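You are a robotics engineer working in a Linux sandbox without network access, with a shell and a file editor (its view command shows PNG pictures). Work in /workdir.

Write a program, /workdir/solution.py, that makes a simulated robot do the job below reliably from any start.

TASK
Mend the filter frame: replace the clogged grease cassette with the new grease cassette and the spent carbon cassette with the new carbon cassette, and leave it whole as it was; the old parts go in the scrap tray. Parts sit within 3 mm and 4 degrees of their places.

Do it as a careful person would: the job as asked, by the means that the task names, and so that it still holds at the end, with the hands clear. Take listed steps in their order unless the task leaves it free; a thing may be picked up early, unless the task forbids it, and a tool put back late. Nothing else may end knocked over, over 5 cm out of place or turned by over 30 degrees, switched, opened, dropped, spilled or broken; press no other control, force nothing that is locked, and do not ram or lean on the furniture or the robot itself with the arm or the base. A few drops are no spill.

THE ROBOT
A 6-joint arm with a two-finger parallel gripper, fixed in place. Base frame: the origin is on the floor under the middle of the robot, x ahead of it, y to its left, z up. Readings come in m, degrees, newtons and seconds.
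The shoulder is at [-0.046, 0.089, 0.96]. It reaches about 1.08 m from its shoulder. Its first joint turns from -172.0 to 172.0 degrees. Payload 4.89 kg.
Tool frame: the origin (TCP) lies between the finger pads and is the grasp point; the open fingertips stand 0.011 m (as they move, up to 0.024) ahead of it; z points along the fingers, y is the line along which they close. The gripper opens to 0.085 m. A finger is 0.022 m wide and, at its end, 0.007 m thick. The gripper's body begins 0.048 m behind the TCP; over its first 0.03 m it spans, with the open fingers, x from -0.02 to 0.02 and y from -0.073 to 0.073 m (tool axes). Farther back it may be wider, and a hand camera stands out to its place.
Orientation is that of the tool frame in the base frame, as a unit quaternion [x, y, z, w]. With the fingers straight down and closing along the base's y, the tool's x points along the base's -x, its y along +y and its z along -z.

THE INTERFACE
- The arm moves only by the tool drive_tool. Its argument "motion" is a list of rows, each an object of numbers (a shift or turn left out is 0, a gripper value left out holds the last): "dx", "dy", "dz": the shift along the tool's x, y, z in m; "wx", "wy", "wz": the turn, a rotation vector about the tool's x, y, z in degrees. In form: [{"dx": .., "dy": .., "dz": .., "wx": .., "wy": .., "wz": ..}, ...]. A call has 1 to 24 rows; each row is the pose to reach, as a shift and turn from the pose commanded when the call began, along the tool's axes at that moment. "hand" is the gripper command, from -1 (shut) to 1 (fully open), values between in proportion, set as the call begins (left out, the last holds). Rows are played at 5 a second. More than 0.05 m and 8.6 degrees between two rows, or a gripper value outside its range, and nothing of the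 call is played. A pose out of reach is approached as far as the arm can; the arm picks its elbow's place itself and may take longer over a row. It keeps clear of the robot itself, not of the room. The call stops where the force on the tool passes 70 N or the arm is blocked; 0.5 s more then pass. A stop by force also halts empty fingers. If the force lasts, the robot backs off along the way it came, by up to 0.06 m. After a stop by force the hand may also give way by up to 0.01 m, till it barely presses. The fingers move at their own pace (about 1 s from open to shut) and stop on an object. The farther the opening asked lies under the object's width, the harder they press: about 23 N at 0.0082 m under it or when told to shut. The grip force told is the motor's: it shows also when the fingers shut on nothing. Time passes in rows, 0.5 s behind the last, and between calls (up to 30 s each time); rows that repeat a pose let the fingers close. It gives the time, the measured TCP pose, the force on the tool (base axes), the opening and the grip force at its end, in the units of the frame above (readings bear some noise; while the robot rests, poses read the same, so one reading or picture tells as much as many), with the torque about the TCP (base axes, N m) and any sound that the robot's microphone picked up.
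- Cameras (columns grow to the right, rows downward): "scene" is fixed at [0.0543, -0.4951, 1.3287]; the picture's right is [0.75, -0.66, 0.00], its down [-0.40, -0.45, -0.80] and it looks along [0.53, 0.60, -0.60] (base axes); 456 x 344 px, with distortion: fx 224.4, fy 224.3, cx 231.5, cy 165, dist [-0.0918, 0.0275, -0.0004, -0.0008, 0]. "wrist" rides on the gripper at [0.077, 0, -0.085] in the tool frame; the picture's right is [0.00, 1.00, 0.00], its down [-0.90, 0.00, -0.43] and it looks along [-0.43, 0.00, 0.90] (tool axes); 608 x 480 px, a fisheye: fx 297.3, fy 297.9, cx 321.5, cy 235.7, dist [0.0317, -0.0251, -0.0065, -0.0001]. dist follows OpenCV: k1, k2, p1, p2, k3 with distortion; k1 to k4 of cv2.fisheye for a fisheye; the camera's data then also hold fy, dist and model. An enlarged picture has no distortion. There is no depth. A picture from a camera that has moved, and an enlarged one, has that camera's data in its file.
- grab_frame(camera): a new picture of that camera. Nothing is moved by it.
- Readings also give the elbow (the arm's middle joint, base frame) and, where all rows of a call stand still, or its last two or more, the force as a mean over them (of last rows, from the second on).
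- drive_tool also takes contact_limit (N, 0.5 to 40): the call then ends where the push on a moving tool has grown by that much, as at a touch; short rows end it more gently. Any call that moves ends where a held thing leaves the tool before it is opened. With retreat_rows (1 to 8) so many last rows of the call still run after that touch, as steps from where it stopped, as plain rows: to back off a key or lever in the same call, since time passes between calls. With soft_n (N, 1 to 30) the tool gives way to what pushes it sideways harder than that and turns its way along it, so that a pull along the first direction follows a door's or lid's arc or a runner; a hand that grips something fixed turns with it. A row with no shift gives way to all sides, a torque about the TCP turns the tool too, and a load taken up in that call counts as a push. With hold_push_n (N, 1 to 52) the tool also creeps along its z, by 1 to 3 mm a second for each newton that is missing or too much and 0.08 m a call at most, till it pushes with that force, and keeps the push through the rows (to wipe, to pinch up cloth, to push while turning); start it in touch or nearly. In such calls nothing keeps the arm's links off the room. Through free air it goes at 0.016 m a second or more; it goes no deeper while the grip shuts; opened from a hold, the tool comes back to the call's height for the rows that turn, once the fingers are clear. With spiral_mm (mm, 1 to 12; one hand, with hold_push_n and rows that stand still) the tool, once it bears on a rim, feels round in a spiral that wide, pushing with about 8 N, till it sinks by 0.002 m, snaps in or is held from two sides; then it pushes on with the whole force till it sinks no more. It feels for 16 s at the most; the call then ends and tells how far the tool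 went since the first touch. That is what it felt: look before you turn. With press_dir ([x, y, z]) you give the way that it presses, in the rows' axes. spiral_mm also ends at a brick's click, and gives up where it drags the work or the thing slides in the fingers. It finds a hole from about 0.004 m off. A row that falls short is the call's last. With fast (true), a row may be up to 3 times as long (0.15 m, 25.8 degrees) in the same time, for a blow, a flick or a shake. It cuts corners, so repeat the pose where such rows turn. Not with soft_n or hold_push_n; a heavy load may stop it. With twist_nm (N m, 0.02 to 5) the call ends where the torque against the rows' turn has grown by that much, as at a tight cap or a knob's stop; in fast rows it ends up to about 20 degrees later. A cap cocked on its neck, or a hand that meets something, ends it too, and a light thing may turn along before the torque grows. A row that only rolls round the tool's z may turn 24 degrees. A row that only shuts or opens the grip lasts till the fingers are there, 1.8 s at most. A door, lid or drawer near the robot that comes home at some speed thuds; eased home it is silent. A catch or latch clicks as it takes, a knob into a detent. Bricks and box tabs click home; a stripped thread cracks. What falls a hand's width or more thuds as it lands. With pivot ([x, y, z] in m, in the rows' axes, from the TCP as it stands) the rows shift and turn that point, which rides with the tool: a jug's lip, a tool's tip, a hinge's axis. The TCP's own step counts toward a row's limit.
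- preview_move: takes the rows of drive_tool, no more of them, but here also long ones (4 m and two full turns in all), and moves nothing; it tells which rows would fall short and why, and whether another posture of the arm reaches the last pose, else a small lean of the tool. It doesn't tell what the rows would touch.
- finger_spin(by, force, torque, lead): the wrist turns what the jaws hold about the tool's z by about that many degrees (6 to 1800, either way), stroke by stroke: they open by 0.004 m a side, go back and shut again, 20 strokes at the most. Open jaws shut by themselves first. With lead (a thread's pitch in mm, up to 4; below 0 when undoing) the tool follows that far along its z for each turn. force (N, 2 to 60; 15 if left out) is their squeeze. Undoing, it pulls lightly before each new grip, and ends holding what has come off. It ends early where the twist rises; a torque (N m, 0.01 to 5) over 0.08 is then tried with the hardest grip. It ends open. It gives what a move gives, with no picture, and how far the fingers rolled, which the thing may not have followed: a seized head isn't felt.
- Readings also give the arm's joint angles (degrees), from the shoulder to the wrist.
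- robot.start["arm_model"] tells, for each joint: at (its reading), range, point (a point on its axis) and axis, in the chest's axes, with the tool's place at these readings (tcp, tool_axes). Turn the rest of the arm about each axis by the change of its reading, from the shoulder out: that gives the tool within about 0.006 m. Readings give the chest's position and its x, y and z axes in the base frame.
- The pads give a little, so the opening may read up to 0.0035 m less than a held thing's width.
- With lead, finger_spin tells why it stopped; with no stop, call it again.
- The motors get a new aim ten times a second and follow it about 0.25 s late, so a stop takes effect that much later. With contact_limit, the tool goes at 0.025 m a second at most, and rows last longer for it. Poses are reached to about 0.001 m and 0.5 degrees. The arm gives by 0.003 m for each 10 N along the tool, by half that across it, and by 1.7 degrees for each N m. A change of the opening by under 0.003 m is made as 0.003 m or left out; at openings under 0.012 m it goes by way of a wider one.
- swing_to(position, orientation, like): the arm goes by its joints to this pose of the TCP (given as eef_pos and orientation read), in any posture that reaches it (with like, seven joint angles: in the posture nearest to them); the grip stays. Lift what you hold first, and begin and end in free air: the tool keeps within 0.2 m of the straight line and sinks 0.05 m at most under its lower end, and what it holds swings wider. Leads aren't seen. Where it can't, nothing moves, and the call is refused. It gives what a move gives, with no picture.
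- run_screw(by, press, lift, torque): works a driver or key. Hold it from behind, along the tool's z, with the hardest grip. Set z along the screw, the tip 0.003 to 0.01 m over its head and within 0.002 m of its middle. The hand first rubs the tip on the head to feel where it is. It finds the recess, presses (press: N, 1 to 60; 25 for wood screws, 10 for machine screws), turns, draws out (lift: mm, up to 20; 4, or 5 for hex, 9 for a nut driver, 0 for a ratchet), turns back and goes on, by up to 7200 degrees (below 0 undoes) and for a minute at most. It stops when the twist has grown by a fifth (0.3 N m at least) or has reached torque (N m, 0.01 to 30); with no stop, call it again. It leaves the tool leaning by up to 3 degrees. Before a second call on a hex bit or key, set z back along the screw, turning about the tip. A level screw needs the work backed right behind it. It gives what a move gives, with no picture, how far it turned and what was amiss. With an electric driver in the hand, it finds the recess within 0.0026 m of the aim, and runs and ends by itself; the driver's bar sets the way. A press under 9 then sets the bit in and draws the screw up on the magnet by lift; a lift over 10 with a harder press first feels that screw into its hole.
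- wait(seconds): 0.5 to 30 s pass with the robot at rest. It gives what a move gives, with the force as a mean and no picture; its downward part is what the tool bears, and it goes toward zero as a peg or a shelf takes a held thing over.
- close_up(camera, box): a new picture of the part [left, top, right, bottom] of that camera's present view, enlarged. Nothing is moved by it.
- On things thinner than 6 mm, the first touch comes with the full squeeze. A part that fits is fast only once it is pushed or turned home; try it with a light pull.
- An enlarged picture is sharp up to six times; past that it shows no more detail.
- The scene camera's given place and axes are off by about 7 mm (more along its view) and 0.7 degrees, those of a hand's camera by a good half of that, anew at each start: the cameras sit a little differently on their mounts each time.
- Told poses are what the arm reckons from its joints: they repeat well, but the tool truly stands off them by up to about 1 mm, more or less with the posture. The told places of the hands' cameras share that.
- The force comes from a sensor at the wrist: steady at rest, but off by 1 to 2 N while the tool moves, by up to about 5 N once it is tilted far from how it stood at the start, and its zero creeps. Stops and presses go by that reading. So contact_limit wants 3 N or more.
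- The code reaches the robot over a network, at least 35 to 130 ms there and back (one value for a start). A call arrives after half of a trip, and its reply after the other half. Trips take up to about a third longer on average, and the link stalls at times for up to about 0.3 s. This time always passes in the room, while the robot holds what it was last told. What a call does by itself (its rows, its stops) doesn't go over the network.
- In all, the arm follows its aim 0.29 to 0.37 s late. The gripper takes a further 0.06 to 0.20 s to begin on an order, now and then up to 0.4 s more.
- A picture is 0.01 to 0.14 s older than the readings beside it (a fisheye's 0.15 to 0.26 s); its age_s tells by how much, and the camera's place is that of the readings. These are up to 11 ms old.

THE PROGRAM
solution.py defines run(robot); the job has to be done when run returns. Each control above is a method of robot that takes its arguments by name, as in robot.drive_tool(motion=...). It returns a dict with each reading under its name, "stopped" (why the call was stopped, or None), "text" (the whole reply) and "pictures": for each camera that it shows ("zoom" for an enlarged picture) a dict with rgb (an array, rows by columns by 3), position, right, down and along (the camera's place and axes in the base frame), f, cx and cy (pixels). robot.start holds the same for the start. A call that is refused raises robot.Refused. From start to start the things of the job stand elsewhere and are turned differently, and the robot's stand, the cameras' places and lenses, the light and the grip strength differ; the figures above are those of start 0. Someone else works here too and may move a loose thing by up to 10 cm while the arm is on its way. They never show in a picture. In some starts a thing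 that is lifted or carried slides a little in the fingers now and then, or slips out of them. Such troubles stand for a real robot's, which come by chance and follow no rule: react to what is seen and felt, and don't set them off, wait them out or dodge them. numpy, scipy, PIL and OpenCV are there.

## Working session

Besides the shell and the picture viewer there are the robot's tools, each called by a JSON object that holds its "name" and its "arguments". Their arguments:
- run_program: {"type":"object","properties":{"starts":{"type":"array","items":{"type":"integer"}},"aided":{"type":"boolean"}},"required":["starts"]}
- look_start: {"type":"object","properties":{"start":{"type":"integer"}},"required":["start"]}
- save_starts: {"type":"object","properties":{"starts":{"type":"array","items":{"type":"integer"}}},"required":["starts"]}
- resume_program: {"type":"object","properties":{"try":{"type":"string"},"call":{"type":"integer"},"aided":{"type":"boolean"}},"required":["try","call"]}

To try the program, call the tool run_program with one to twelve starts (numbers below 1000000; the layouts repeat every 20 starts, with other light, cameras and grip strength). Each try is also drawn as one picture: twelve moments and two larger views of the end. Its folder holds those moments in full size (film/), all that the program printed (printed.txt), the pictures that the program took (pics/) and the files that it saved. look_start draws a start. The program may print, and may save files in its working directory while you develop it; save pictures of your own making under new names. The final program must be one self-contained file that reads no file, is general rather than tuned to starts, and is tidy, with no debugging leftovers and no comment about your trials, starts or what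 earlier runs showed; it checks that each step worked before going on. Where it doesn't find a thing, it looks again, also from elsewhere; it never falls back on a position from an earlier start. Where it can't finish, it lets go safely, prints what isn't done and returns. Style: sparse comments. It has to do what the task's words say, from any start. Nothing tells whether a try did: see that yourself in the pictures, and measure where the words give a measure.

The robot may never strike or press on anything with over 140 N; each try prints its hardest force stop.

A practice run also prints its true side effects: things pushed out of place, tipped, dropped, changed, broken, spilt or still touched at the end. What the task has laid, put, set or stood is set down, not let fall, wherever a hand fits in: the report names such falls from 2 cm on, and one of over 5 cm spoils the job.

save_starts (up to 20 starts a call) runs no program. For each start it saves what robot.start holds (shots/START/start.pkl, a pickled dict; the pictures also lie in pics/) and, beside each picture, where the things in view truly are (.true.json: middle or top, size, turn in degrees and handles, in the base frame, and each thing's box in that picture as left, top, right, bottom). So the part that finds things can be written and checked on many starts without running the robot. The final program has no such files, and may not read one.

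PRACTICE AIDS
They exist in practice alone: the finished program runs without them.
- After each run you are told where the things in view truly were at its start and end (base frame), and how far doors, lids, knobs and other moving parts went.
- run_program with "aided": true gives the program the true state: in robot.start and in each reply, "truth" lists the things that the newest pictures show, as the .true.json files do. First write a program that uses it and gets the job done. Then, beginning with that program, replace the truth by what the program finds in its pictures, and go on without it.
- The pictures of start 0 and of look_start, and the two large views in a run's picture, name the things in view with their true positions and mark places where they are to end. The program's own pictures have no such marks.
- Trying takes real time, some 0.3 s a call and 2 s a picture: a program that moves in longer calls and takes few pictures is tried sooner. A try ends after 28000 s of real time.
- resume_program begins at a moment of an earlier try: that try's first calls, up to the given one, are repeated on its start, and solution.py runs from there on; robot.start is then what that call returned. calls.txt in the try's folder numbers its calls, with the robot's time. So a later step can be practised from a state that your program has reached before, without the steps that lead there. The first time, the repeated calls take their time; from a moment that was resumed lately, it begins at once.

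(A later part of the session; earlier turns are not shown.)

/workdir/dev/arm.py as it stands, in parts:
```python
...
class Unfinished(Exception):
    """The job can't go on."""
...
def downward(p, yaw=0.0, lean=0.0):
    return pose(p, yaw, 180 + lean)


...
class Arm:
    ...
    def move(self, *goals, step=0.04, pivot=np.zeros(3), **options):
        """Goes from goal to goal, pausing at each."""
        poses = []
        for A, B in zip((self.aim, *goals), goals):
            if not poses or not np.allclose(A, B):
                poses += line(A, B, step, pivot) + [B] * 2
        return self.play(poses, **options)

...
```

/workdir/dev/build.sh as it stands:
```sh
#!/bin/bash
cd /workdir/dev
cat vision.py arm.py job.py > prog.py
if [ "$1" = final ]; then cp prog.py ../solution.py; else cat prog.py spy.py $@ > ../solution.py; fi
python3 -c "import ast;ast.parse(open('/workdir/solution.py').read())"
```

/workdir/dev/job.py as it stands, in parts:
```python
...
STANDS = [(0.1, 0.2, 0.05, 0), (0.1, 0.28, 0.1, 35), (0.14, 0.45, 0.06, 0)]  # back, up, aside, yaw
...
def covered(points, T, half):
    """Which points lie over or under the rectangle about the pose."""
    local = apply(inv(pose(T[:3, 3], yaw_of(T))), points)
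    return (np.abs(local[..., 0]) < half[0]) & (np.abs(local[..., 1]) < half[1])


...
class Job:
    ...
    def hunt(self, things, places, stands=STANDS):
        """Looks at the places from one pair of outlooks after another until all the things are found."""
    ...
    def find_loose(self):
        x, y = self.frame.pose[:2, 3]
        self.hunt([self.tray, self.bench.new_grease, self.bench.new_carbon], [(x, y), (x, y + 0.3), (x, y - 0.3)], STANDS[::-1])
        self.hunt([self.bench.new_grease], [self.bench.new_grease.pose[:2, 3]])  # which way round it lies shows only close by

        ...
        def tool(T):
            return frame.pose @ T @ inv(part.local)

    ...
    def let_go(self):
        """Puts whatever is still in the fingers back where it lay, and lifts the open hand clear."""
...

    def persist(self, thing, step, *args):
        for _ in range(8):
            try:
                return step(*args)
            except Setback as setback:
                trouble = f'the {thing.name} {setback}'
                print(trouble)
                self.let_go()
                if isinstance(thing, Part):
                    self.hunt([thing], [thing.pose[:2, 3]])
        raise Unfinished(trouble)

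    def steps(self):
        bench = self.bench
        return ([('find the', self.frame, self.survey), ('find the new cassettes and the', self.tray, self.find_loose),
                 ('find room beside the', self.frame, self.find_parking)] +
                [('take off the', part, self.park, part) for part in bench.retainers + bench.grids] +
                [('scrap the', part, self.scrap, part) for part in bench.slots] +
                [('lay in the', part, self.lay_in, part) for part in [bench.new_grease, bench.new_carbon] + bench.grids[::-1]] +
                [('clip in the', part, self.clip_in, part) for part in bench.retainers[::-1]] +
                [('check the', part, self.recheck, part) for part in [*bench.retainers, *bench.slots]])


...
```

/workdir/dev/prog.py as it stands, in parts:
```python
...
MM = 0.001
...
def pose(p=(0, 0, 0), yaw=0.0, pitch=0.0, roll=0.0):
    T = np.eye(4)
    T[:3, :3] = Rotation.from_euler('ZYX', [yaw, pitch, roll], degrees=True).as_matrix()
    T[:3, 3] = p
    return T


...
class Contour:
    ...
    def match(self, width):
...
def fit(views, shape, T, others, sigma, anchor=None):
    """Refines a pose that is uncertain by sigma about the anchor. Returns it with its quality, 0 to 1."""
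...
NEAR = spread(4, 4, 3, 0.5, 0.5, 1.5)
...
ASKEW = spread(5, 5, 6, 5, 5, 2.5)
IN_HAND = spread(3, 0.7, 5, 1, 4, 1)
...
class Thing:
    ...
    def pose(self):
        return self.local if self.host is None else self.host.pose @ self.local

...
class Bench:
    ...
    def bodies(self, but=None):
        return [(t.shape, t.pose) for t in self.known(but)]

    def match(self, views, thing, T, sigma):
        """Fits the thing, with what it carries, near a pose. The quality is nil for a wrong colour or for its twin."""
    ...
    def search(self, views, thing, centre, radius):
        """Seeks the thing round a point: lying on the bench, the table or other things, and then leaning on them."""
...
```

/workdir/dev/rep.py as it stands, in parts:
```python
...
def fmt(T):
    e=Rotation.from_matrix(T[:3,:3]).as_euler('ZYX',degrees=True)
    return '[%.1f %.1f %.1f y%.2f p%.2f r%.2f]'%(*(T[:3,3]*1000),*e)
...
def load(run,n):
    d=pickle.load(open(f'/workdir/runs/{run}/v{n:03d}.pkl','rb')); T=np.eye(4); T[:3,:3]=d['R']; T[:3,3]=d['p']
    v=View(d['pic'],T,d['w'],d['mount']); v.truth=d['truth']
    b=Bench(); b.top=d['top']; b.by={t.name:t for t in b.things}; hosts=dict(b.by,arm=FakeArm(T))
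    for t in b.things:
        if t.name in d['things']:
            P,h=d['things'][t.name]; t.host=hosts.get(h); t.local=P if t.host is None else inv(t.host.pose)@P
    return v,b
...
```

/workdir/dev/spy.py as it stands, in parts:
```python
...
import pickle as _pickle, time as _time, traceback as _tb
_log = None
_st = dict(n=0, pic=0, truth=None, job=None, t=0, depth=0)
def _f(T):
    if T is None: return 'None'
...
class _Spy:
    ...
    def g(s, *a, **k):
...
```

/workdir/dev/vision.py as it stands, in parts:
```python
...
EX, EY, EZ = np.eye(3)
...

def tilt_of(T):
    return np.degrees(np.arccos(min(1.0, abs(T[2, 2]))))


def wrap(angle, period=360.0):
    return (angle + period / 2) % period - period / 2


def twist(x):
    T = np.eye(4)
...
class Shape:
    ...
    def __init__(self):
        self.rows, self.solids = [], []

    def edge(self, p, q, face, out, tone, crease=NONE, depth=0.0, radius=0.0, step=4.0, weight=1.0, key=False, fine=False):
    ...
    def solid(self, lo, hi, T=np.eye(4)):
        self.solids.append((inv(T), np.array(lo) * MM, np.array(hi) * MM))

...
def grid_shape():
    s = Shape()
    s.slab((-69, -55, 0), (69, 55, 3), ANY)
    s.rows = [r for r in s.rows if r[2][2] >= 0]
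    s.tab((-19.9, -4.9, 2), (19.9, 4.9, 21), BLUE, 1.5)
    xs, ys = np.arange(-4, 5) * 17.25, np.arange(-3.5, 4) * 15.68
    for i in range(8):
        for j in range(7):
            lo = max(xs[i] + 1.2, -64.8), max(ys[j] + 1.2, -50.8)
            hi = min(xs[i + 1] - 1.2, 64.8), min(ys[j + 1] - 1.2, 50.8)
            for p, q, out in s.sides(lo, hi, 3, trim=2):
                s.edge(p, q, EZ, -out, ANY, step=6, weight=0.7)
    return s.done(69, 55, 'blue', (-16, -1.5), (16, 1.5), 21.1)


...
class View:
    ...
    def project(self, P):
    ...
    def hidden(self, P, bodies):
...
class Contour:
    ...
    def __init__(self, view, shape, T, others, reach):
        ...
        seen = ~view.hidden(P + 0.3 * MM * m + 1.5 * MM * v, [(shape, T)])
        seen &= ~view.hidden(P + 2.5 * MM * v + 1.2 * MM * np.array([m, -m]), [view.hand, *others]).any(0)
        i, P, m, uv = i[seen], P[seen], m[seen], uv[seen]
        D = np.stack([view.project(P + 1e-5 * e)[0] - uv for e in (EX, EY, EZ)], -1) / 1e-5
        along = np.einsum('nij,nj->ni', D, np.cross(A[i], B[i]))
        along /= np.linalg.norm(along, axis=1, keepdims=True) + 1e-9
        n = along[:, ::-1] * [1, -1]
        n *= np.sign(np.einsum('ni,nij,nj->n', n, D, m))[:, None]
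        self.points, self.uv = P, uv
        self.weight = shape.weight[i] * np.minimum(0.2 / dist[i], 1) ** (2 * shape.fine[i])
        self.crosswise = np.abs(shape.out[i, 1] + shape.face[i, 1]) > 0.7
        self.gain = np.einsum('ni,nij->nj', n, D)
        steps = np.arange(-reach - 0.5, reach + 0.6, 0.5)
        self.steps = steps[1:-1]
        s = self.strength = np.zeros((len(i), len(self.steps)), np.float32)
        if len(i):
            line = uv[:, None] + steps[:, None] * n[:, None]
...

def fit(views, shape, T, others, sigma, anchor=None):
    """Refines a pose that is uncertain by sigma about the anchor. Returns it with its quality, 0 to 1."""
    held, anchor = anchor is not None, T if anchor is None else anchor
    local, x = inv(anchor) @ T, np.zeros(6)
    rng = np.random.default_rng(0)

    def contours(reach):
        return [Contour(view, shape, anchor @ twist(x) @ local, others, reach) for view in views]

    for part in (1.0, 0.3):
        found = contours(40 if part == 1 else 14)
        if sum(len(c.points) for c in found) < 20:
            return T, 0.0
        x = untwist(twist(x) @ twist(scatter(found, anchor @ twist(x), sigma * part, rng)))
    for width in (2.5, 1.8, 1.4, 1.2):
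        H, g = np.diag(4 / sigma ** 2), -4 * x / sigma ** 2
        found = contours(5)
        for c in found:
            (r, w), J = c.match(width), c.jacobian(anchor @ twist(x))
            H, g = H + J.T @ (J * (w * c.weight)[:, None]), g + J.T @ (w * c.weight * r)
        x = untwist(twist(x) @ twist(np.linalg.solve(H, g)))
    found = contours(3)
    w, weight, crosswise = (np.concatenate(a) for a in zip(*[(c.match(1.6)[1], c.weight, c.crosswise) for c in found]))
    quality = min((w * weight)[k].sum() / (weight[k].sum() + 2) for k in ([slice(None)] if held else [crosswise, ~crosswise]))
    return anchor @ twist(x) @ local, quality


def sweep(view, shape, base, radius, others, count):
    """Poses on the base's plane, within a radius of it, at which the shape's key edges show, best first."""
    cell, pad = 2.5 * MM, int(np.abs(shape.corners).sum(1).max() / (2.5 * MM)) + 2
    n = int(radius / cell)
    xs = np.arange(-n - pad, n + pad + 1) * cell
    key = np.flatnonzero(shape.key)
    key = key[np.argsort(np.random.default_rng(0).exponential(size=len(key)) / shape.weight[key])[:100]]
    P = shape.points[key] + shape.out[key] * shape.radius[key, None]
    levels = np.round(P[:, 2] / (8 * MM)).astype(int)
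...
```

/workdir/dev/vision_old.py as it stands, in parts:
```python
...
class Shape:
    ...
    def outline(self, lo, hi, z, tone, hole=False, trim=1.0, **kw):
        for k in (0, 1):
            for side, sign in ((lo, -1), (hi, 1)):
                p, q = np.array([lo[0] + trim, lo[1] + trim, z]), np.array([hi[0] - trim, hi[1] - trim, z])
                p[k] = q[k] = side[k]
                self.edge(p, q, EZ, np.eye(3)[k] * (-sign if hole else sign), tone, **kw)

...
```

```bash
cd /workdir/runs/028_start48; awk '/STEP 6 /,/STEP 7 /' log.txt | cut -c1-200; cat /workdir/dev/rep.py; cat /workdir/dev/run.sh; cat /workdir/dev/drop.py
```

```text
STEP 6 call 100
> park left grid
  > fetch left grid
    #103 drive 23 {'hand': -0.2} t 201.8 [0.7881, 0.429, 0.8828] F [0.4, -0.3, 0.2] T [0.02, 0.04, 0.0] w 0.0339 0.0  
    #104 picture v022 [788.1 429.0 882.8 y-171.51 p-0.20 r179.64]
    fit white q 0.85 d [ 0.1 -0.  -0.1 -0.2 -0.1 -0. ] [787.7 363.4 752.4 y8.62 p-0.14 r0.03]
    track filter frame True [787.7 363.4 752.4 y8.62 p-0.14 r0.03] TRUE [0.803, 0.367] y9.0 tilt 0 z0.752 0.1s
    #107 drive 4  t 203.8 [0.7886, 0.4296, 0.8433] F [-0.5, 0.6, 0.2] T [-0.08, -0.08, -0.01] w 0.0339 0.0  
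    #108 drive 10 {'contact_limit': 6} t 206.6 [0.7886, 0.4296, 0.7981] F [-0.1, 0.7, 0.4] T [-0.12, -0.02, 0.01] w 0.0339 0.0  
    #109 drive 1 {'hand': -1.0} t 208.2 [0.7886, 0.4296, 0.7982] F [0.1, 0.9, 0.7] T [-0.14, 0.02, -0.01] w 0.0101 22.3  
    #110 drive 7  t 210.3 [0.7885, 0.4295, 0.8143] F [-0.3, 0.3, -0.6] T [-0.05, -0.05, 0.0] w 0.0101 22.9  
    #111 drive 5  t 212.0 [0.7885, 0.4298, 0.8328] F [-0.5, 1.2, -0.5] T [-0.18, -0.07, -0.02] w 0.0101 23.2  
  #112 drive 6  t 214.0 [0.7884, 0.316, 0.8433] F [0.4, 0.5, 0.0] T [-0.1, 0.07, -0.01] w 0.0101 23.1  
  INJECT drop of left grid [787.9 315.6 814.6 y8.62 p0.09 r0.05]
  #113 drive 3 {'hand': -0.45} t 215.7 [0.7885, 0.2788, 0.8429] F [-0.3, 0.9, 0.4] T [-0.15, -0.03, 0.01] w 0.023 0.1  
  !! Setback slipped out of the fingers
> let_go
  #114 drive 1 {'hand': -0.2} t 217.0 [0.7885, 0.2786, 0.8431] F [-0.1, 0.8, 0.7] T [-0.11, 0.0, 0.01] w 0.0339 0.2  
  #115 drive 8  t 219.3 [0.7888, 0.2785, 0.9324] F [0.1, 0.6, -0.5] T [-0.11, 0.0, -0.01] w 0.0339 0.0  
> hunt
  #116 drive 9 {'hand': 1.0} t 222.6 [0.6884, 0.2286, 0.9527] F [0.3, 0.8, 0.4] T [-0.12, 0.03, 0.01] w 0.0846 0.1  
  #117 picture v023 [688.4 228.6 952.7 y-179.89 p-0.23 r180.00]
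  #118 drive 8 {'hand': 1.0} t 225.1 [0.6886, 0.329, 0.9522] F [0.3, 0.3, 0.7] T [-0.06, 0.03, -0.02] w 0.0846 0.0  
  #119 picture v024 [688.6 329.0 952.2 y-179.89 p-0.23 r-179.89]
  > search left grid
    cand q 0.00/0.39 [787.9 429.9 771.4 y8.58 p-0.22 r0.02]
    cand q 0.00/0.41 [789.8 430.7 770.2 y8.79 p0.32 r0.49]
    cand q 0.00/0.49 [807.3 300.0 771.9 y-171.36 p0.13 r-0.14]
    cand q 0.00/0.49 [806.5 299.9 772.7 y-171.24 p0.30 r-1.03]
    cand q 0.00/0.39 [788.8 298.6 773.5 y10.82 p1.94 r11.43]
    cand q 0.00/0.37 [772.5 294.5 771.5 y8.61 p0.00 r0.17]
    cand q 0.00/0.42 [769.3 293.8 777.2 y8.92 p-0.92 r6.82]
    cand q 0.00/0.36 [791.9 285.2 770.6 y8.32 p0.08 r0.15]
    cand q 0.00/0.41 [791.2 285.0 771.5 y8.51 p0.62 r2.53]
    cand q 0.00/0.37 [786.2 297.1 773.8 y8.79 p-0.00 r0.30]
    cand q 0.00/0.49 [787.7 296.8 776.5 y8.59 p1.15 r5.79]
    cand q 0.00/0.43 [803.5 300.6 775.8 y-171.30 p0.04 r-0.29]
    cand q 0.00/0.40 [788.8 298.7 773.6 y-168.93 p-1.90 r-11.53]
    cand q 0.00/0.38 [771.6 294.6 773.0 y8.01 p0.10 r0.26]
    cand q 0.00/0.43 [769.2 293.8 777.0 y8.55 p-0.30 r6.59]
    cand q 0.42/0.42 [781.2 308.8 788.8 y6.96 p-7.64 r-0.93]
    cand q 0.00/0.34 [777.9 300.6 789.3 y5.08 p6.28 r6.14]
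    cand q 0.00/0.35 [756.4 411.9 798.7 y-174.02 p3.62 r-1.03]
    cand q 0.52/0.52 [769.2 310.5 778.9 y11.00 p1.60 r13.06]
    cand q 0.52/0.52 [765.6 309.4 781.0 y11.53 p-0.43 r15.00]
    GAP left grid False [-40.3 -115.1 11.7 y2.91 p-0.28 r14.98]
  search left grid True [765.6 309.4 781.0 y11.53 p-0.43 r15.00] TRUE [0.784, 0.311] y11.0 tilt 13 z0.769 10.1s
> park left grid
  > fetch left grid
    #122 drive 9 {'hand': -0.2} t 238.9 [0.7708, 0.2803, 0.8911] F [-0.7, 0.9, -0.7] T [-0.11, -0.1, -0.01] w 0.0339 0.1  
    #123 picture v025 [770.8 280.3 891.1 y-168.69 p0.23 r164.90]
    fit blue q 0.50 d [-1.2  0.3  1.5 -0.4  0.1 -0.5] [764.5 309.1 782.5 y11.06 p-0.20 r14.61]
    track left grid True [764.5 309.1 782.5 y11.06 p-0.20 r14.61] TRUE [0.784, 0.311] y11.0 tilt 13 z0.769 0.1s
    #126 drive 3  t 240.5 [0.7685, 0.2913, 0.8542] F [-0.2, 0.1, 0.2] T [-0.04, -0.02, 0.02] w 0.0339 0.0  
    #127 drive 10 {'contact_limit': 6} t 243.4 [0.7655, 0.3021, 0.8108] F [-0.4, 0.4, 0.1] T [-0.06, -0.06, -0.01] w 0.0335 0.1  
    #128 drive 1 {'hand': -1.0} t 244.9 [0.7656, 0.3021, 0.8113] F [0.0, 1.2, 2.2] T [-0.17, 0.0, 0.0] w 0.0101 22.9  
    #129 drive 7  t 247.0 [0.7654, 0.302, 0.8271] F [-0.3, 1.0, -1.4] T [-0.13, -0.03, 0.0] w 0.0101 22.6  
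    #130 drive 5  t 248.8 [0.765, 0.302, 0.8458] F [-0.5, 1.1, -1.5] T [-0.14, -0.07, -0.01] w 0.0101 23.3  
  #131 drive 17  t 252.9 [0.7885, -0.1363, 0.8581] F [-0.3, 1.3, -0.3] T [-0.18, -0.02, 0.01] w 0.0101 23.2  
  #132 drive 8  t 255.2 [0.8072, -0.2265, 0.8319] F [-0.6, 0.7, -0.2] T [-0.13, -0.08, 0.02] w 0.0101 22.8  
  #133 picture v026 [807.2 -226.5 831.9 y179.54 p-0.34 r-179.65]
  fit blue q 0.42 d [ 0.2 -0.3  1.7 -0.4  1.2 -0.2] [807.6 -227.3 804.0 y-0.39 p1.24 r-0.55]
  track_held left grid True [807.6 -227.3 804.0 y-0.39 p1.24 r-0.55] TRUE [0.827, -0.227] y-1.0 tilt 2 z0.8 0.1s
  #134 drive 8 {'contact_limit': 5} t 258.3 [0.8062, -0.2261, 0.7862] F [-0.8, 0.7, 0.1] T [-0.11, -0.11, 0.02] w 0.0101 22.4  
  #135 drive 15 {'contact_limit': 4} t 260.6 [0.8062, -0.2264, 0.7686] F [-0.1, 0.8, 0.7] T [-0.12, -0.07, 0.01] w 0.0101 22.7  stopped in row 9: the force on the tool changed by as much as was asked;
  > release
    #136 drive 1 {'hand': -0.2} t 261.9 [0.8063, -0.2264, 0.7685] F [-0.3, 0.7, 0.4] T [-0.12, -0.06, 0.0] w 0.0339 0.0  
    #137 drive 11  t 264.8 [0.8062, -0.2267, 0.8536] F [0.2, 0.5, 0.1] T [-0.09, 0.0, -0.01] w 0.0339 0.0  
STEP 7 call 137
import sys; sys.path.insert(0,'/workdir/dev')
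import pickle,time
from prog import *
def fmt(T):
    e=Rotation.from_matrix(T[:3,:3]).as_euler('ZYX',degrees=True)
    return '[%.1f %.1f %.1f y%.2f p%.2f r%.2f]'%(*(T[:3,3]*1000),*e)
class FakeArm(Arm):
    def __init__(s,T): s.pose=T
def load(run,n):
    d=pickle.load(open(f'/workdir/runs/{run}/v{n:03d}.pkl','rb')); T=np.eye(4); T[:3,:3]=d['R']; T[:3,3]=d['p']
    v=View(d['pic'],T,d['w'],d['mount']); v.truth=d['truth']
    b=Bench(); b.top=d['top']; b.by={t.name:t for t in b.things}; hosts=dict(b.by,arm=FakeArm(T))
    for t in b.things:
        if t.name in d['things']:
            P,h=d['things'][t.name]; t.host=hosts.get(h); t.local=P if t.host is None else inv(t.host.pose)@P
    return v,b
def draw(view,bodies,scale=2,only=None):
    im=cv2.resize(np.asarray(view.pic['rgb'])[:,:,::-1],None,fx=scale,fy=scale,interpolation=cv2.INTER_CUBIC)
    for k,(s,T) in enumerate(bodies):
        if only is not None and s is not only: continue
        c=Contour(view,s,T,bodies[:k]+bodies[k+1:],3)
        r,w=c.match(1.5)
        for uv,ri,wi in zip(c.uv,r,w):
            col=(255,255,0) if wi>0.3 and abs(ri)<1 else (0,200,255) if wi>0 and abs(ri)<1 else (0,0,255)
            cv2.circle(im,tuple(np.round(((uv+.5)*scale-.5)*16).astype(int)),20,col,-1,cv2.LINE_AA,4)
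    return im
#!/bin/bash
cd /workdir/dev; PYTHONPATH=/workdir/dev:$PYTHONPATH python3 "$@"


_play = Arm.play
_drop = dict(rng=None, left=None, per={})
def _play2(s, poses, **options):
    job = _st['job']
    if _drop['rng'] is None: _drop['rng'] = np.random.default_rng(int(abs(s.pose[0, 3]) * 1e4) + _SEED)
    if s.gripping and job.held and len(poses) > 5 and _drop['per'].get(_st['step'], 0) < 2:
        rng = _drop['rng']
        lift = job.held.pose[2, 3] - job.bench.top
        if rng.random() < _RATE and lift > 0.02 and s.force[2] > -5:
            _drop['per'][_st['step']] = _drop['per'].get(_st['step'], 0) + 1
            k = int(rng.integers(1, len(poses) - 2))
            if not _play(s, poses[:k], **options): return False
            s.gripping = False
            _L('INJECT drop of', job.held.name, _f(job.held.pose))
            _play(s, [poses[k - 1]] + list(poses[k - 1:k + 1]), hand=-0.45)
            s.width = 0
            raise Setback('slipped out of the fingers')
    return _play(s, poses, **options)
Arm.play = _play2
_SEED, _RATE = 1, 0.2
```

```bash
cd /workdir/dev; cat > t10.py <<'EOF'
from rep import *
import glob,re,sys
def true_near(v,T):
    c=[t for t in v.truth or [] if t['name']=='backing grid']
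    if not c: return None
    return min(c,key=lambda t:np.linalg.norm(np.array(t['centre'][:2])-T[:2,3]))
rows=[]
for d in sorted(glob.glob('/workdir/runs/028*')):
    run=d.split('/')[-1]; L=open(d+'/log.txt').read().split('\n'); n=0
    for l in L:
        m=re.search(r'picture v(\d+)',l)
        if m: n=int(m[1])
        m=re.match(r'\s*(track_held|track|search) (\w+ grid) True \[(.*?) (.*?) (.*?) y(.*?) p(.*?) r(.*?)\]',l)
        if m:
            v,b=load(run,n); part=b.by[m[2]]; x=[float(m[k]) for k in range(3,9)]
            T=pose(np.array(x[:3])*MM,*x[3:]); views=[v]
            if m[1]=='search': views=[load(run,n-1)[0],v]
            held=m[1]=='track_held'
            f=lambda U: fit(views,part.shape,U,b.bodies(part),IN_HAND if held else NEAR,v.tool if held else None)
            qs=[f(T@pose(np.array(s)*MM))[1] for s in ((0,0,0),(17.25,0,0),(-17.25,0,0),(0,15.68,0),(0,-15.68,0))]
            t=true_near(v,T); err=np.linalg.norm(np.array(t['centre'][:2])-T[:2,3])*1000 if t else -1
            rows.append((run,n,m[1],err,qs[0],max(qs[1:3]),max(qs[3:])))
rows.sort(key=lambda r:r[4]-max(r[5:]))
for r in rows[:50]: print('%s v%03d %-10s err %.0f q %.2f x %.2f y %.2f'%r)
print(len(rows))
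EOF
./run.sh t10.py
```

```text
028_start48 v080 track_held err 17 q 0.44 x 0.80 y 0.43
028_start48 v065 track_held err 18 q 0.46 x 0.73 y 0.42
028_start48 v086 track_held err 18 q 0.46 x 0.73 y 0.45
028_start48 v088 track_held err 12 q 0.53 x 0.79 y 0.46
028_start48 v085 track_held err 18 q 0.46 x 0.71 y 0.42
028_start48 v077 track_held err 19 q 0.49 x 0.74 y 0.49
028_start48 v076 track_held err 17 q 0.48 x 0.73 y 0.41
028_start48 v064 track_held err 18 q 0.48 x 0.71 y 0.41
028_start48 v078 track_held err 18 q 0.52 x 0.74 y 0.52
028_start48 v084 track      err 16 q 0.45 x 0.67 y 0.43
028_start48 v067 track_held err 16 q 0.53 x 0.74 y 0.49
028_start48 v066 track_held err 19 q 0.53 x 0.73 y 0.50
028_start48 v087 track_held err 16 q 0.55 x 0.75 y 0.46
028_start48 v079 track_held err 16 q 0.54 x 0.73 y 0.44
028_start48 v026 track_held err 19 q 0.43 x 0.61 y 0.34
028_start48 v089 track_held err 7 q 0.62 x 0.80 y 0.52
028_start48 v071 track      err 17 q 0.53 x 0.68 y 0.44
028_start48 v025 track      err 20 q 0.52 x 0.66 y 0.46
028_start48 v069 search     err 19 q 0.62 x 0.75 y 0.54
028_start48 v063 track      err 18 q 0.50 x 0.61 y 0.34
028_start48 v082 search     err 17 q 0.63 x 0.73 y 0.58
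028_start48 v024 search     err 18 q 0.52 x 0.59 y 0.39
028_start43 v039 search     err 1 q 0.48 x 0.50 y 0.30
028_start45 v056 search     err 5 q 0.45 x 0.45 y 0.27
028_start57 v024 search     err 11 q 0.58 x 0.48 y 0.56
028_start43 v091 search     err 3 q 0.44 x 0.42 y 0.31
028_start42 v024 track_held err 1 q 0.57 x 0.54 y 0.43
028_start48 v073 search     err 17 q 0.71 x 0.68 y 0.57
028_start47 v021 track_held err 1 q 0.64 x 0.61 y 0.45
028_start42 v032 track_held err 1 q 0.61 x 0.57 y 0.45
028_start57 v076 track_held err 0 q 0.68 x 0.64 y 0.47
028_start57 v027 search     err 4 q 0.59 x 0.55 y 0.37
028_start48 v075 track      err 16 q 0.61 x 0.57 y 0.44
028_start57 v086 track_held err 1 q 0.69 x 0.64 y 0.47
028_start56 v067 track_held err 1 q 0.60 x 0.56 y 0.42
028_start43 v095 search     err 4 q 0.52 x 0.47 y 0.28
028_start48 v094 track_held err 1 q 0.71 x 0.66 y 0.48
028_start58 v087 track_held err 0 q 0.63 x 0.58 y 0.51
028_start57 v081 track_held err 1 q 0.69 x 0.64 y 0.47
028_start56 v072 track_held err 1 q 0.59 x 0.54 y 0.45
028_start58 v082 track_held err 0 q 0.71 x 0.66 y 0.48
028_start48 v107 track_held err 0 q 0.66 x 0.61 y 0.52
028_start43 v099 search     err 4 q 0.51 x 0.46 y 0.28
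028_start43 v033 search     err 4 q 0.59 x 0.54 y 0.33
028_start45 v065 search     err 4 q 0.49 x 0.44 y 0.26
028_start57 v099 track_held err 0 q 0.60 x 0.55 y 0.50
028_start43 v042 search     err 0 q 0.45 x 0.40 y 0.32
028_start43 v108 search     err 3 q 0.59 x 0.54 y 0.34
028_start43 v102 track_held err 1 q 0.67 x 0.61 y 0.47
028_start45 v028 track_held err 1 q 0.65 x 0.58 y 0.41
132
```

```bash
cd /workdir/dev; python3 - <<'EOF'
s=open('vision.py').read()
s=s.replace("""        self.rows, self.solids = [], []
""","""        self.rows, self.solids, self.repeats = [], [], []
""")
s=s.replace("""    xs, ys = np.arange(-4, 5) * 17.25, np.arange(-3.5, 4) * 15.68
""","""    xs, ys = np.arange(-4, 5) * 17.25, np.arange(-3.5, 4) * 15.68
    s.repeats = [pose(sign * cell * MM) for cell in (17.25 * EX, 15.68 * EY) for sign in (-1, 1)]
""")
s=s.replace('''def fit(views, shape, T, others, sigma, anchor=None):
    """Refines a pose''','''def refine(views, shape, T, others, sigma, anchor):
    """Refines a pose''')
s=s.replace('''def sweep(view,''','''def fit(views, shape, T, others, sigma, anchor=None):
    """Refines a pose, and tries whether a mesh fits clearly better one cell further on."""
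    T, quality = refine(views, shape, T, others, sigma, anchor)
    for shift in shape.repeats if quality > 0.3 else ():
        U, better = refine(views, shape, T @ shift, others, sigma, anchor)
        if better > quality + 0.05:
            T, quality = U, better
    return T, quality


def sweep(view,''')
open('vision.py','w').write(s)
EOF
./build.sh
cat > t11.py <<'EOF'
from rep import *
import glob,re,sys
def true_near(v,T):
    c=[t for t in v.truth or [] if t['name']=='backing grid']
    if not c: return None
    return min(c,key=lambda t:np.linalg.norm(np.array(t['centre'][:2])-T[:2,3]))
tot=0
for d in sorted(glob.glob('/workdir/runs/028*')+glob.glob('/workdir/runs/025*')):
    run=d.split('/')[-1]; L=open(d+'/log.txt').read().split('\n'); n=0
    for k,l in enumerate(L):
        m=re.search(r'picture v(\d+)',l)
        if m: n=int(m[1])
        m=re.match(r'\s*fit blue q (\S+) d .*\[(.*?) (.*?) (.*?) y(.*?) p(.*?) r(.*?)\]$',l)
        if m and not L[k+1].strip().startswith('track'):
            v,b=load(run,n); x=[float(m[k]) for k in range(2,8)]
            T=pose(np.array(x[:3])*MM,*x[3:]); part=min(b.grids,key=lambda g:np.linalg.norm(g.pose[:3,3]-T[:3,3]))
            U0,q0=refine([v],part.shape,part.pose,b.bodies(part),ASKEW,None)
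            U,q=fit([v],part.shape,part.pose,b.bodies(part),ASKEW)
            t=true_near(v,T); err=[np.linalg.norm(np.array(t['centre'][:2])-W[:2,3])*1000 for W in (U0,U)]
            tot+=1
            if q!=q0: print(run,n,'%.2f %.2f err %.0f %.0f'%(q0,q,*err))
print(tot)
EOF
./run.sh t11.py
cat > t12.py <<'EOF'
from rep import *
for run,n,name in (('028_start48',24,'left grid'),('028_start48',69,'left grid'),('028_start48',73,'left grid'),('028_start48',82,'left grid'),('028_start57',24,'right grid'),('028_start43',39,'left grid'),('028_start45',56,'left grid')):
    v,b=load(run,n); v0,_=load(run,n-1); t=time.time(); p=b.by[name]
    print(run,n,b.search([v0,v],p,p.pose[:2,3],0.2),fmt(p.pose),[(t['centre'],t['tilt']) for t in v.truth if t['name']=='backing grid'],'%.1f'%(time.time()-t))
EOF
./run.sh t12.py
```

```text
68
028_start48 24 True [783.0 312.2 783.7 y11.34 p1.23 r13.27] [([0.784, 0.311, 0.794], 13), ([0.645, -0.23, 0.75], 0)] 12.5
028_start48 69 True [803.5 432.5 775.6 y8.17 p-1.44 r-0.14] [([0.804, 0.433, 0.785], 5), ([0.645, -0.23, 0.75], 0)] 2.9
028_start48 73 True [802.9 431.7 775.4 y8.26 p-1.31 r-0.05] [([0.804, 0.432, 0.785], 5), ([0.645, -0.23, 0.75], 0)] 2.8
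028_start48 82 True [804.0 430.6 775.4 y8.29 p-1.12 r-0.13] [([0.804, 0.431, 0.785], 5), ([0.645, -0.23, 0.75], 0)] 3.0
028_start57 24 True [628.6 -95.1 739.5 y0.16 p0.08 r-0.04] [([0.616, 0.313, 0.779], 0), ([0.618, -0.093, 0.767], 0)] 4.6
028_start43 39 True [752.0 -382.5 741.7 y-0.29 p0.04 r-0.04] [([0.752, -0.382, 0.75], 0), ([0.594, -0.381, 0.75], 0)] 6.8
028_start45 56 True [694.1 -158.1 742.5 y0.72 p0.33 r0.03] [([0.699, -0.157, 0.75], 0), ([0.861, -0.227, 0.75], 0)] 24.8
```

```bash
cd /workdir/runs/028_start57; ls | grep -v pkl; cat printed.txt | head -30; awk '/STEP 4 /,/STEP 5 /' log.txt | cut -c1-200 | head -70
```

```text
calls.txt
film
film.png
log.txt
pics
printed.txt
solution.py
the left retainer won't come free
the right grid slipped out of the fingers
the right grid was touched before the fingers were round its handle
the left grid slipped out of the fingers
the clogged grease cassette slipped out of the fingers
the new grease cassette slipped out of the fingers
the new carbon cassette slipped out of the fingers
the new carbon cassette slipped out of the fingers
the left grid slipped out of the fingers
the left grid slipped out of the fingers
the right grid slipped out of the fingers
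the right grid slipped out of the fingers
The filter frame is mended.
STEP 4 call 46
> park left retainer
  > fetch left retainer
    #49 drive 15 {'hand': -0.2} t 113.7 [0.5272, -0.1468, 0.886] F [0.3, 0.2, -0.3] T [-0.01, 0.04, 0.0] w 0.0343 0.2  
    #50 drive 14 {'hand': -0.2} t 117.2 [0.6044, 0.3125, 0.9012] F [0.3, -0.2, -0.5] T [0.02, 0.05, 0.0] w 0.0343 0.0  
    #51 picture v017 [604.4 312.5 901.2 y89.84 p0.00 r180.00]
    fit white q 0.81 d [-0.   0.1  0.2 -0.1 -0.  -0.1] [607.4 246.9 753.0 y-0.25 p-0.03 r-0.13]
    track filter frame True [607.4 246.9 753.0 y-0.25 p-0.03 r-0.13] TRUE [0.624, 0.247] y0.0 tilt 0 z0.752 0.1s
    GAP left retainer True [-0.0 0.0 0.0 y-0.00 p0.00 r-0.00]
    #54 drive 3  t 118.8 [0.6069, 0.3119, 0.8634] F [0.4, 0.4, 0.5] T [-0.06, 0.07, 0.02] w 0.0343 0.0  
    #55 drive 10 {'contact_limit': 6} t 121.9 [0.6071, 0.3122, 0.8185] F [0.0, 0.8, 0.5] T [-0.12, 0.0, 0.0] w 0.0343 0.1  
    #56 drive 1 {'hand': -1.0} t 123.4 [0.6075, 0.3121, 0.8187] F [1.7, 0.8, 0.4] T [-0.1, 0.01, 0.01] w 0.0116 43.2  
    #57 drive 4 {'fast': True} t 124.9 [0.6071, 0.313, 0.8364] F [-0.3, 2.9, -4.8] T [-0.49, 0.06, -0.04] w 0.0119 42.8  
    #58 drive 9  t 127.4 [0.6071, 0.3131, 0.8196] F [-0.4, 3.4, -2.3] T [-0.36, 0.06, 0.04] w 0.0116 42.5  
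    !! Setback won't come free
  !! Setback won't come free
> let_go
  #59 drive 10 {'contact_limit': 4} t 128.4 [0.6071, 0.3129, 0.82] F [0.4, 0.7, -6.5] T [-0.4, 0.03, 0.01] w 0.0116 42.8  stopped in row 2: the force on the tool changed by as much as was asked; the c
  #60 drive 1 {'hand': -0.2} t 129.7 [0.6076, 0.312, 0.8198] F [0.1, 0.6, 0.1] T [-0.08, 0.02, 0.01] w 0.0343 0.1  
  #61 drive 10  t 132.4 [0.607, 0.3115, 0.9322] F [0.6, 0.3, -0.5] T [-0.05, 0.11, -0.02] w 0.0343 0.1  
> hunt
  #62 drive 18 {'hand': 1.0} t 137.8 [0.5073, 0.2614, 0.9521] F [0.0, 0.9, -0.4] T [-0.11, 0.01, -0.01] w 0.0851 0.1  
  #63 picture v018 [507.3 261.4 952.1 y179.89 p0.23 r179.89]
  #64 drive 8 {'hand': 1.0} t 140.1 [0.5075, 0.3617, 0.9523] F [0.5, 0.8, -0.1] T [-0.12, 0.06, -0.01] w 0.0851 0.1  
  #65 picture v019 [507.5 361.7 952.3 y179.89 p0.23 r179.89]
  > search left retainer
    cand q 0.53/0.53 [606.6 312.8 773.8 y0.06 p-0.02 r-0.03]
    cand q 0.53/0.53 [606.5 312.8 773.8 y0.07 p0.11 r0.17]
    cand q 0.53/0.53 [606.4 312.8 773.9 y0.07 p0.15 r0.17]
    cand q 0.53/0.53 [606.5 312.9 773.8 y-179.78 p-0.04 r-0.09]
    cand q 0.53/0.53 [606.4 312.8 773.9 y-179.85 p-0.24 r-0.21]
    cand q 0.53/0.53 [606.4 312.8 773.8 y-179.90 p-0.23 r-0.19]
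    cand q 0.51/0.51 [605.4 312.9 775.3 y0.27 p0.00 r0.10]
    cand q 0.53/0.53 [605.9 312.8 774.4 y0.16 p0.33 r0.19]
    cand q 0.53/0.53 [606.4 312.8 773.9 y0.09 p0.21 r0.17]
    cand q 0.34/0.34 [601.9 298.8 778.8 y-0.67 p1.12 r-1.61]
    cand q 0.34/0.34 [602.3 298.8 778.5 y-0.50 p1.02 r-1.76]
    cand q 0.39/0.39 [599.7 312.9 782.5 y179.93 p-0.04 r0.03]
    cand q 0.48/0.48 [603.4 313.0 776.0 y179.89 p-2.32 r-0.39]
    cand q 0.53/0.53 [606.2 312.8 774.0 y-179.90 p-0.40 r-0.19]
    cand q 0.37/0.37 [599.2 312.8 783.1 y179.65 p-0.07 r0.01]
    cand q 0.48/0.48 [603.0 313.1 776.2 y179.90 p-2.73 r-0.48]
    cand q 0.53/0.53 [606.1 312.8 774.0 y-179.90 p-0.44 r-0.18]
    GAP left retainer True [-1.1 0.9 -0.5 y0.30 p0.01 r0.10]
  search left retainer True [607.7 311.9 774.4 y-0.25 p-0.03 r-0.13] TRUE [0.607, 0.314] y0.0 tilt 0 z0.773 12.0s
> park left retainer
  > fetch left retainer
    #68 drive 18 {'hand': -0.2} t 157.7 [0.608, 0.3111, 0.9033] F [-0.3, 1.1, -0.4] T [-0.16, -0.02, 0.0] w 0.0343 0.0  
    #69 picture v020 [608.0 311.1 903.3 y90.00 p-0.08 r-179.92]
    fit white q 0.80 d [-1.1  1.3 -0.  -0.1 -0.   0. ] [606.3 248.2 753.0 y-0.21 p-0.04 r-0.20]
    track filter frame True [606.3 248.2 753.0 y-0.21 p-0.04 r-0.20] TRUE [0.623, 0.249] y0.0 tilt 0 z0.752 0.1s
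    GAP left retainer True [0.0 0.0 0.0 y-0.00 p0.00 r-0.00]
    #72 drive 4  t 159.6 [0.6066, 0.3134, 0.864] F [0.4, 0.7, 0.2] T [-0.1, 0.06, 0.0] w 0.0343 0.0  
    #73 drive 10 {'contact_limit': 6} t 162.4 [0.6067, 0.3135, 0.8181] F [0.3, 0.4, 0.5] T [-0.06, 0.05, 0.02] w 0.0343 0.0  
    #74 drive 1 {'hand': -1.0} t 164.3 [0.6067, 0.3135, 0.8182] F [0.2, 0.3, 0.6] T [-0.04, 0.05, 0.02] w 0.0119 42.8  
    #75 drive 4 {'fast': True} t 165.8 [0.6069, 0.3141, 0.8347] F [-0.5, 0.3, -0.4] T [-0.05, -0.06, 0.02] w 0.0116 43.0 pop 
    #76 drive 5  t 167.6 [0.6067, 0.314, 0.8538] F [0.1, 0.3, -0.9] T [-0.03, 0.01, -0.01] w 0.0116 42.5  
  #77 drive 20  t 172.3 [0.6082, -0.253, 0.8581] F [0.2, 0.7, -0.6] T [-0.09, 0.04, -0.01] w 0.0116 42.3  
  #78 drive 13  t 175.6 [0.4267, -0.4697, 0.8456] F [0.6, 0.9, -0.4] T [-0.12, 0.1, 0.0] w 0.0116 42.6  
  #79 picture v021 [426.7 -469.7 845.6 y90.00 p-0.41 r-179.76]
  fit red q 0.60 d [-0.1 -0.7 -1.3  1.   0.1  0. ] [426.3 -470.4 800.4 y-0.20 p0.23 r1.10]
  track_held left retainer True [426.3 -470.4 800.4 y-0.20 p0.23 r1.10] TRUE [0.427, -0.47] y0.0 tilt 0 z0.8 0.1s
  #80 drive 8 {'contact_limit': 5} t 178.5 [0.427, -0.4681, 0.8038] F [0.4, 0.4, 0.0] T [-0.06, 0.04, 0.03] w 0.0116 42.2  
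  #81 drive 15 {'contact_limit': 4} t 180.8 [0.4266, -0.4679, 0.7852] F [0.1, 0.2, 0.5] T [-0.03, 0.02, 0.01] w 0.0116 43.1  stopped in row 9: the force on the tool changed by as much as was asked; th
  > release
    #82 drive 1 {'hand': -0.2} t 182.1 [0.4266, -0.4679, 0.7852] F [0.3, 0.6, 0.0] T [-0.08, 0.05, 0.0] w 0.0343 0.0  
    #83 drive 11  t 185.0 [0.4267, -0.4674, 0.8699] F [-0.3, 0.4, -0.4] T [-0.05, -0.03, -0.01] w 0.0343 0.0  
STEP 5 call 83
```

```bash
cd /workdir/dev; cp vision.py vision_v5.py; python3 - <<'EOF'
import ast,re,collections
src=open('prog.py').read(); t=ast.parse(src)
names=collections.Counter(re.findall(r'[A-Za-z_]\w*',src))
defs=set()
for n in ast.walk(t):
    if isinstance(n,(ast.FunctionDef,ast.ClassDef)): defs.add(n.name)
    if isinstance(n,ast.Name) and isinstance(n.ctx,ast.Store): defs.add(n.id)
    if isinstance(n,ast.Attribute) and isinstance(n.ctx,ast.Store): defs.add(n.attr)
    if isinstance(n,ast.arg): defs.add(n.arg)
print([d for d in defs if names[d]<2])
attrs_store={n.attr for n in ast.walk(t) if isinstance(n,ast.Attribute) and isinstance(n.ctx,ast.Store)}
attrs_load={n.attr for n in ast.walk(t) if isinstance(n,ast.Attribute) and isinstance(n.ctx,ast.Load)}
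print(attrs_store-attrs_load)
print(max(len(l) for l in src.split('\n')), sum(len(l)>120 for l in src.split('\n')))
for i,l in enumerate(src.split('\n')):
    if len(l)>124: print(i+1,len(l))
EOF
```

```text
['run', 'tilt_of', 'wrap']
{'uv'}
128 20
359 126
386 126
555 125
672 127
813 126
877 128
878 126
1099 128
```

```bash
cd /workdir/dev; python3 - <<'EOF'
s=open('vision.py').read()
s=s.replace('''def tilt_of(T):
    return np.degrees(np.arccos(min(1.0, abs(T[2, 2]))))


def wrap(angle, period=360.0):
    return (angle + period / 2) % period - period / 2


''','')
s=s.replace("self.points, self.uv = P, uv","self.points = P")
open('vision.py','w').write(s)
s=open('spy.py').read()
s=s.replace("_log = None\n","_log = None\ndef wrap(angle, period=360.0): return (angle + period / 2) % period - period / 2\n",1)
open('spy.py','w').write(s)
s=open('rep.py').read()
s=s.replace("zip(c.uv,r,w)","zip(view.project(c.points)[0],r,w)")
open('rep.py','w').write(s)
s=open('job.py').read()
old=s[s.index("    def persist("):s.index("    def steps(")]
new='''    def persist(self, thing, step, *args):
        for attempt in range(8):
            try:
                if attempt and isinstance(thing, Part):
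                    self.hunt([thing], [thing.pose[:2, 3]])
                return step(*args)
            except Setback as setback:
                trouble = f'the {thing.name} {setback}'
                print(trouble)
                self.let_go()
        raise Unfinished(trouble)

'''
s=s.replace(old,new)
open('job.py','w').write(s)
EOF
./build.sh final; awk 'length>120 {print FILENAME":"FNR": "$0}' vision.py arm.py job.py
```

```text
vision.py:54: AXES = np.array([[.33, .34, .33], [-.33, -.34, -.33], [-.7, 0, .7], [.7, 0, -.7], [.8, -.8, 0], [-1.5, 1.5, 0]], np.float32)
vision.py:69:     def edge(self, p, q, face, out, tone, crease=NONE, depth=0.0, radius=0.0, step=4.0, weight=1.0, key=False, fine=False):
vision.py:73:             self.rows.append(((p + s * (q - p)) * MM, face, out, tone, crease, depth * MM, radius * MM, weight, key, fine))
vision.py:115:         self.patch = np.array([(x, y, z) for x in np.linspace(lo[0], hi[0], 7) for y in np.linspace(lo[1], hi[1], 7)]) * MM
vision.py:351:         x = np.vstack([best, best.repeat(50, 0) + rng.normal(size=(3000, 6)) * np.minimum(0.25 * width / scale, 0.5 * sigma)])
vision.py:378:     quality = min((w * weight)[k].sum() / (weight[k].sum() + 2) for k in ([slice(None)] if held else [crosswise, ~crosswise]))
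arm.py:74:             self.aim = self.pose if self.stopped or np.linalg.norm(self.pose[:3, 3] - chunk[-1, :3, 3]) > 0.02 else chunk[-1]
job.py:37:         self.seat, self.depth, self.leeway, self.lead = pose(np.array(seat) * MM), depth * MM, leeway * MM, np.r_[lead, 0]
job.py:39:         self.grips = [pose(np.array(handle) * MM, turn) @ downward(np.array([lean / 4, 0, abs(lean) / 10]) * MM, 0, lean)
job.py:90:         return [t for t in self.things if t is not but and t.local is not None and (t.host is None or t.host.pose is not None)]
job.py:119:         """Whether the thing is where it is believed to be. Seated parts go by the frame, as does a frame that is hidden."""
job.py:170:         """A pose on bare table with room round the part, or None. The spots nearest to a point are kept for later parts."""
job.py:195:         """Whether the part is clearly seen to rest on an edge of its seat; once it is in, the walls blur its outline."""
job.py:231:             height = max(height, solid[covered(solid, T @ local, half), 2].max(initial=self.bench.top + 0.028) + 0.022 + hang)
job.py:283:         for yaw, lean, back, up in ((0, 20, 0.01, 0.14), (80, 0, 0.03, 0.14), (0, -20, 0.08, 0.13), (-80, 0, 0.03, 0.14)):
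job.py:295:         self.hunt([self.tray, self.bench.new_grease, self.bench.new_carbon], [(x, y), (x, y + 0.3), (x, y - 0.3)], STANDS[::-1])
job.py:296:         self.hunt([self.bench.new_grease], [self.bench.new_grease.pose[:2, 3]])  # which way round it lies shows only close by
job.py:410:         slot = tray.pose @ pose((self.bench.slots[part], 8 * MM * np.sign(self.frame.pose[1, 3] - tray.pose[1, 3]), 4 * MM))
job.py:427:         if arm.move(tool(way[0]), step=0.006, contact_limit=5) and arm.move(*map(tool, way), step=0.002, contact_limit=8):
job.py:517:                 [('lay in the', part, self.lay_in, part) for part in [bench.new_grease, bench.new_carbon] + bench.grids[::-1]] +
```

```bash
cd /workdir/dev; python3 - <<'EOF'
def sub(fn,pairs):
    s=open(fn).read()
    for a,b in pairs:
        assert s.count(a)==1,(fn,a)
        s=s.replace(a,b)
    open(fn,'w').write(s)
sub('vision.py',[
("[.7, 0, -.7], [.8, -.8, 0], [-1.5, 1.5, 0]], np.float32)","[.7, 0, -.7],\n                 [.8, -.8, 0], [-1.5, 1.5, 0]], np.float32)"),
("radius=0.0, step=4.0, weight=1.0, key=False, fine=False):","radius=0.0, step=4.0, weight=1.0,\n             key=False, fine=False):"),
("            self.rows.append(((p + s * (q - p)) * MM, face,","            point = (p + s * (q - p)) * MM\n            self.rows.append((point, face,"),
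("np.array([(x, y, z) for x in np.linspace(lo[0], hi[0], 7) for y in np.linspace(lo[1], hi[1], 7)]) * MM","np.array([(x, y, z) for x, y in product(*np.linspace(lo, hi, 7).T)]) * MM"),
("        x = np.vstack([best, best.repeat(50, 0) + rng.normal(size=(3000, 6)) * np.minimum(0.25 * width / scale, 0.5 * sigma)])",
 "        jitter = rng.normal(size=(3000, 6)) * np.minimum(0.25 * width / scale, 0.5 * sigma)\n        x = np.vstack([best, best.repeat(50, 0) + jitter])"),
("    quality = min((w * weight)[k].sum() / (weight[k].sum() + 2) for k in ([slice(None)] if held else [crosswise, ~crosswise]))",
 "    groups = [slice(None)] if held else [crosswise, ~crosswise]\n    quality = min((w * weight)[k].sum() / (weight[k].sum() + 2) for k in groups)"),
])
sub('arm.py',[
("            self.aim = self.pose if self.stopped or np.linalg.norm(self.pose[:3, 3] - chunk[-1, :3, 3]) > 0.02 else chunk[-1]",
 "            short = np.linalg.norm(self.pose[:3, 3] - chunk[-1, :3, 3]) > 0.02\n            self.aim = self.pose if self.stopped or short else chunk[-1]"),
])
sub('job.py',[
("        self.seat, self.depth, self.leeway, self.lead = pose(np.array(seat) * MM), depth * MM, leeway * MM, np.r_[lead, 0]",
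 "        self.seat, self.lead = pose(np.array(seat) * MM), np.r_[lead, 0]\n        self.depth, self.leeway = depth * MM, leeway * MM"),
("[pose(np.array(handle) * MM, turn) @ downward(np.array([lean / 4, 0, abs(lean) / 10]) * MM, 0, lean)",
 "[pose(np.array(handle) * MM, turn) @ downward((lean / 4 * MM, 0, abs(lean) / 10 * MM), 0, lean)"),
("if t is not but and t.local is not None and (t.host is None or t.host.pose is not None)]",
 "if t is not but and t.local is not None\n                and (t.host is None or t.host.pose is not None)]"),
('"""Whether the thing is where it is believed to be. Seated parts go by the frame, as does a frame that is hidden."""',
 '"""Whether the thing is where it is believed to be. Seated parts go by the frame; a hidden frame passes."""'),
('"""A pose on bare table with room round the part, or None. The spots nearest to a point are kept for later parts."""',
 '"""A pose on bare table with room round the part, or None. The nearest spots are kept for later parts."""'),
('"""Whether the part is clearly seen to rest on an edge of its seat; once it is in, the walls blur its outline."""',
 '"""Whether the part is clearly seen to rest on an edge of its seat; once in, the walls blur its outline."""'),
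("            height = max(height, solid[covered(solid, T @ local, half), 2].max(initial=self.bench.top + 0.028) + 0.022 + hang)",
 "            highest = solid[covered(solid, T @ local, half), 2].max(initial=self.bench.top + 0.028)\n            height = max(height, highest + 0.022 + hang)"),
("        for yaw, lean, back, up in ((0, 20, 0.01, 0.14), (80, 0, 0.03, 0.14), (0, -20, 0.08, 0.13), (-80, 0, 0.03, 0.14)):",
 "        for yaw, lean, back, up in ((0, 20, 0.01, 0.14), (80, 0, 0.03, 0.14),\n                                    (0, -20, 0.08, 0.13), (-80, 0, 0.03, 0.14)):"),
("""        x, y = self.frame.pose[:2, 3]
        self.hunt([self.tray, self.bench.new_grease, self.bench.new_carbon], [(x, y), (x, y + 0.3), (x, y - 0.3)], STANDS[::-1])
        self.hunt([self.bench.new_grease], [self.bench.new_grease.pose[:2, 3]])  # which way round it lies shows only close by""",
"""        bench, (x, y) = self.bench, self.frame.pose[:2, 3]
        self.hunt([self.tray, bench.new_grease, bench.new_carbon], [(x, y), (x, y + 0.3), (x, y - 0.3)], STANDS[::-1])
        self.hunt([bench.new_grease], [bench.new_grease.pose[:2, 3]])  # which way round it lies shows only close by"""),
("        slot = tray.pose @ pose((self.bench.slots[part], 8 * MM * np.sign(self.frame.pose[1, 3] - tray.pose[1, 3]), 4 * MM))",
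 "        inward = np.sign(self.frame.pose[1, 3] - tray.pose[1, 3])\n        slot = tray.pose @ pose((self.bench.slots[part], 8 * MM * inward, 4 * MM))"),
("        if arm.move(tool(way[0]), step=0.006, contact_limit=5) and arm.move(*map(tool, way), step=0.002, contact_limit=8):",
 "        if (arm.move(tool(way[0]), step=0.006, contact_limit=5)\n                and arm.move(*map(tool, way), step=0.002, contact_limit=8)):"),
("""        bench = self.bench
        return ([('find the', self.frame, self.survey), ('find the new cassettes and the', self.tray, self.find_loose),
""","""        bench = self.bench
        layers = [bench.new_grease, bench.new_carbon, *bench.grids[::-1]]
        return ([('find the', self.frame, self.survey), ('find the new cassettes and the', self.tray, self.find_loose),
"""),
("for part in [bench.new_grease, bench.new_carbon] + bench.grids[::-1]] +","for part in layers] +"),
])
EOF
./build.sh final; awk 'length>120 {print FILENAME":"FNR": "$0}' vision.py arm.py job.py; ./run.sh t12.py | head -3; cp job.py job_v5.py; cp vision.py vision_v5.py; cp arm.py arm_v5.py; wc /workdir/solution.py; grep -n "truth\|pickle\|open(" /workdir/solution.py
```

```text
028_start48 24 True [783.0 312.2 783.7 y11.34 p1.23 r13.27] [([0.784, 0.311, 0.794], 13), ([0.645, -0.23, 0.75], 0)] 11.4
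028_start48 69 True [803.5 432.5 775.6 y8.17 p-1.44 r-0.14] [([0.804, 0.433, 0.785], 5), ([0.645, -0.23, 0.75], 0)] 2.8
028_start48 73 True [802.9 431.7 775.4 y8.26 p-1.31 r-0.05] [([0.804, 0.432, 0.785], 5), ([0.645, -0.23, 0.75], 0)] 2.7
 1119  6766 52495 /workdir/solution.py
```

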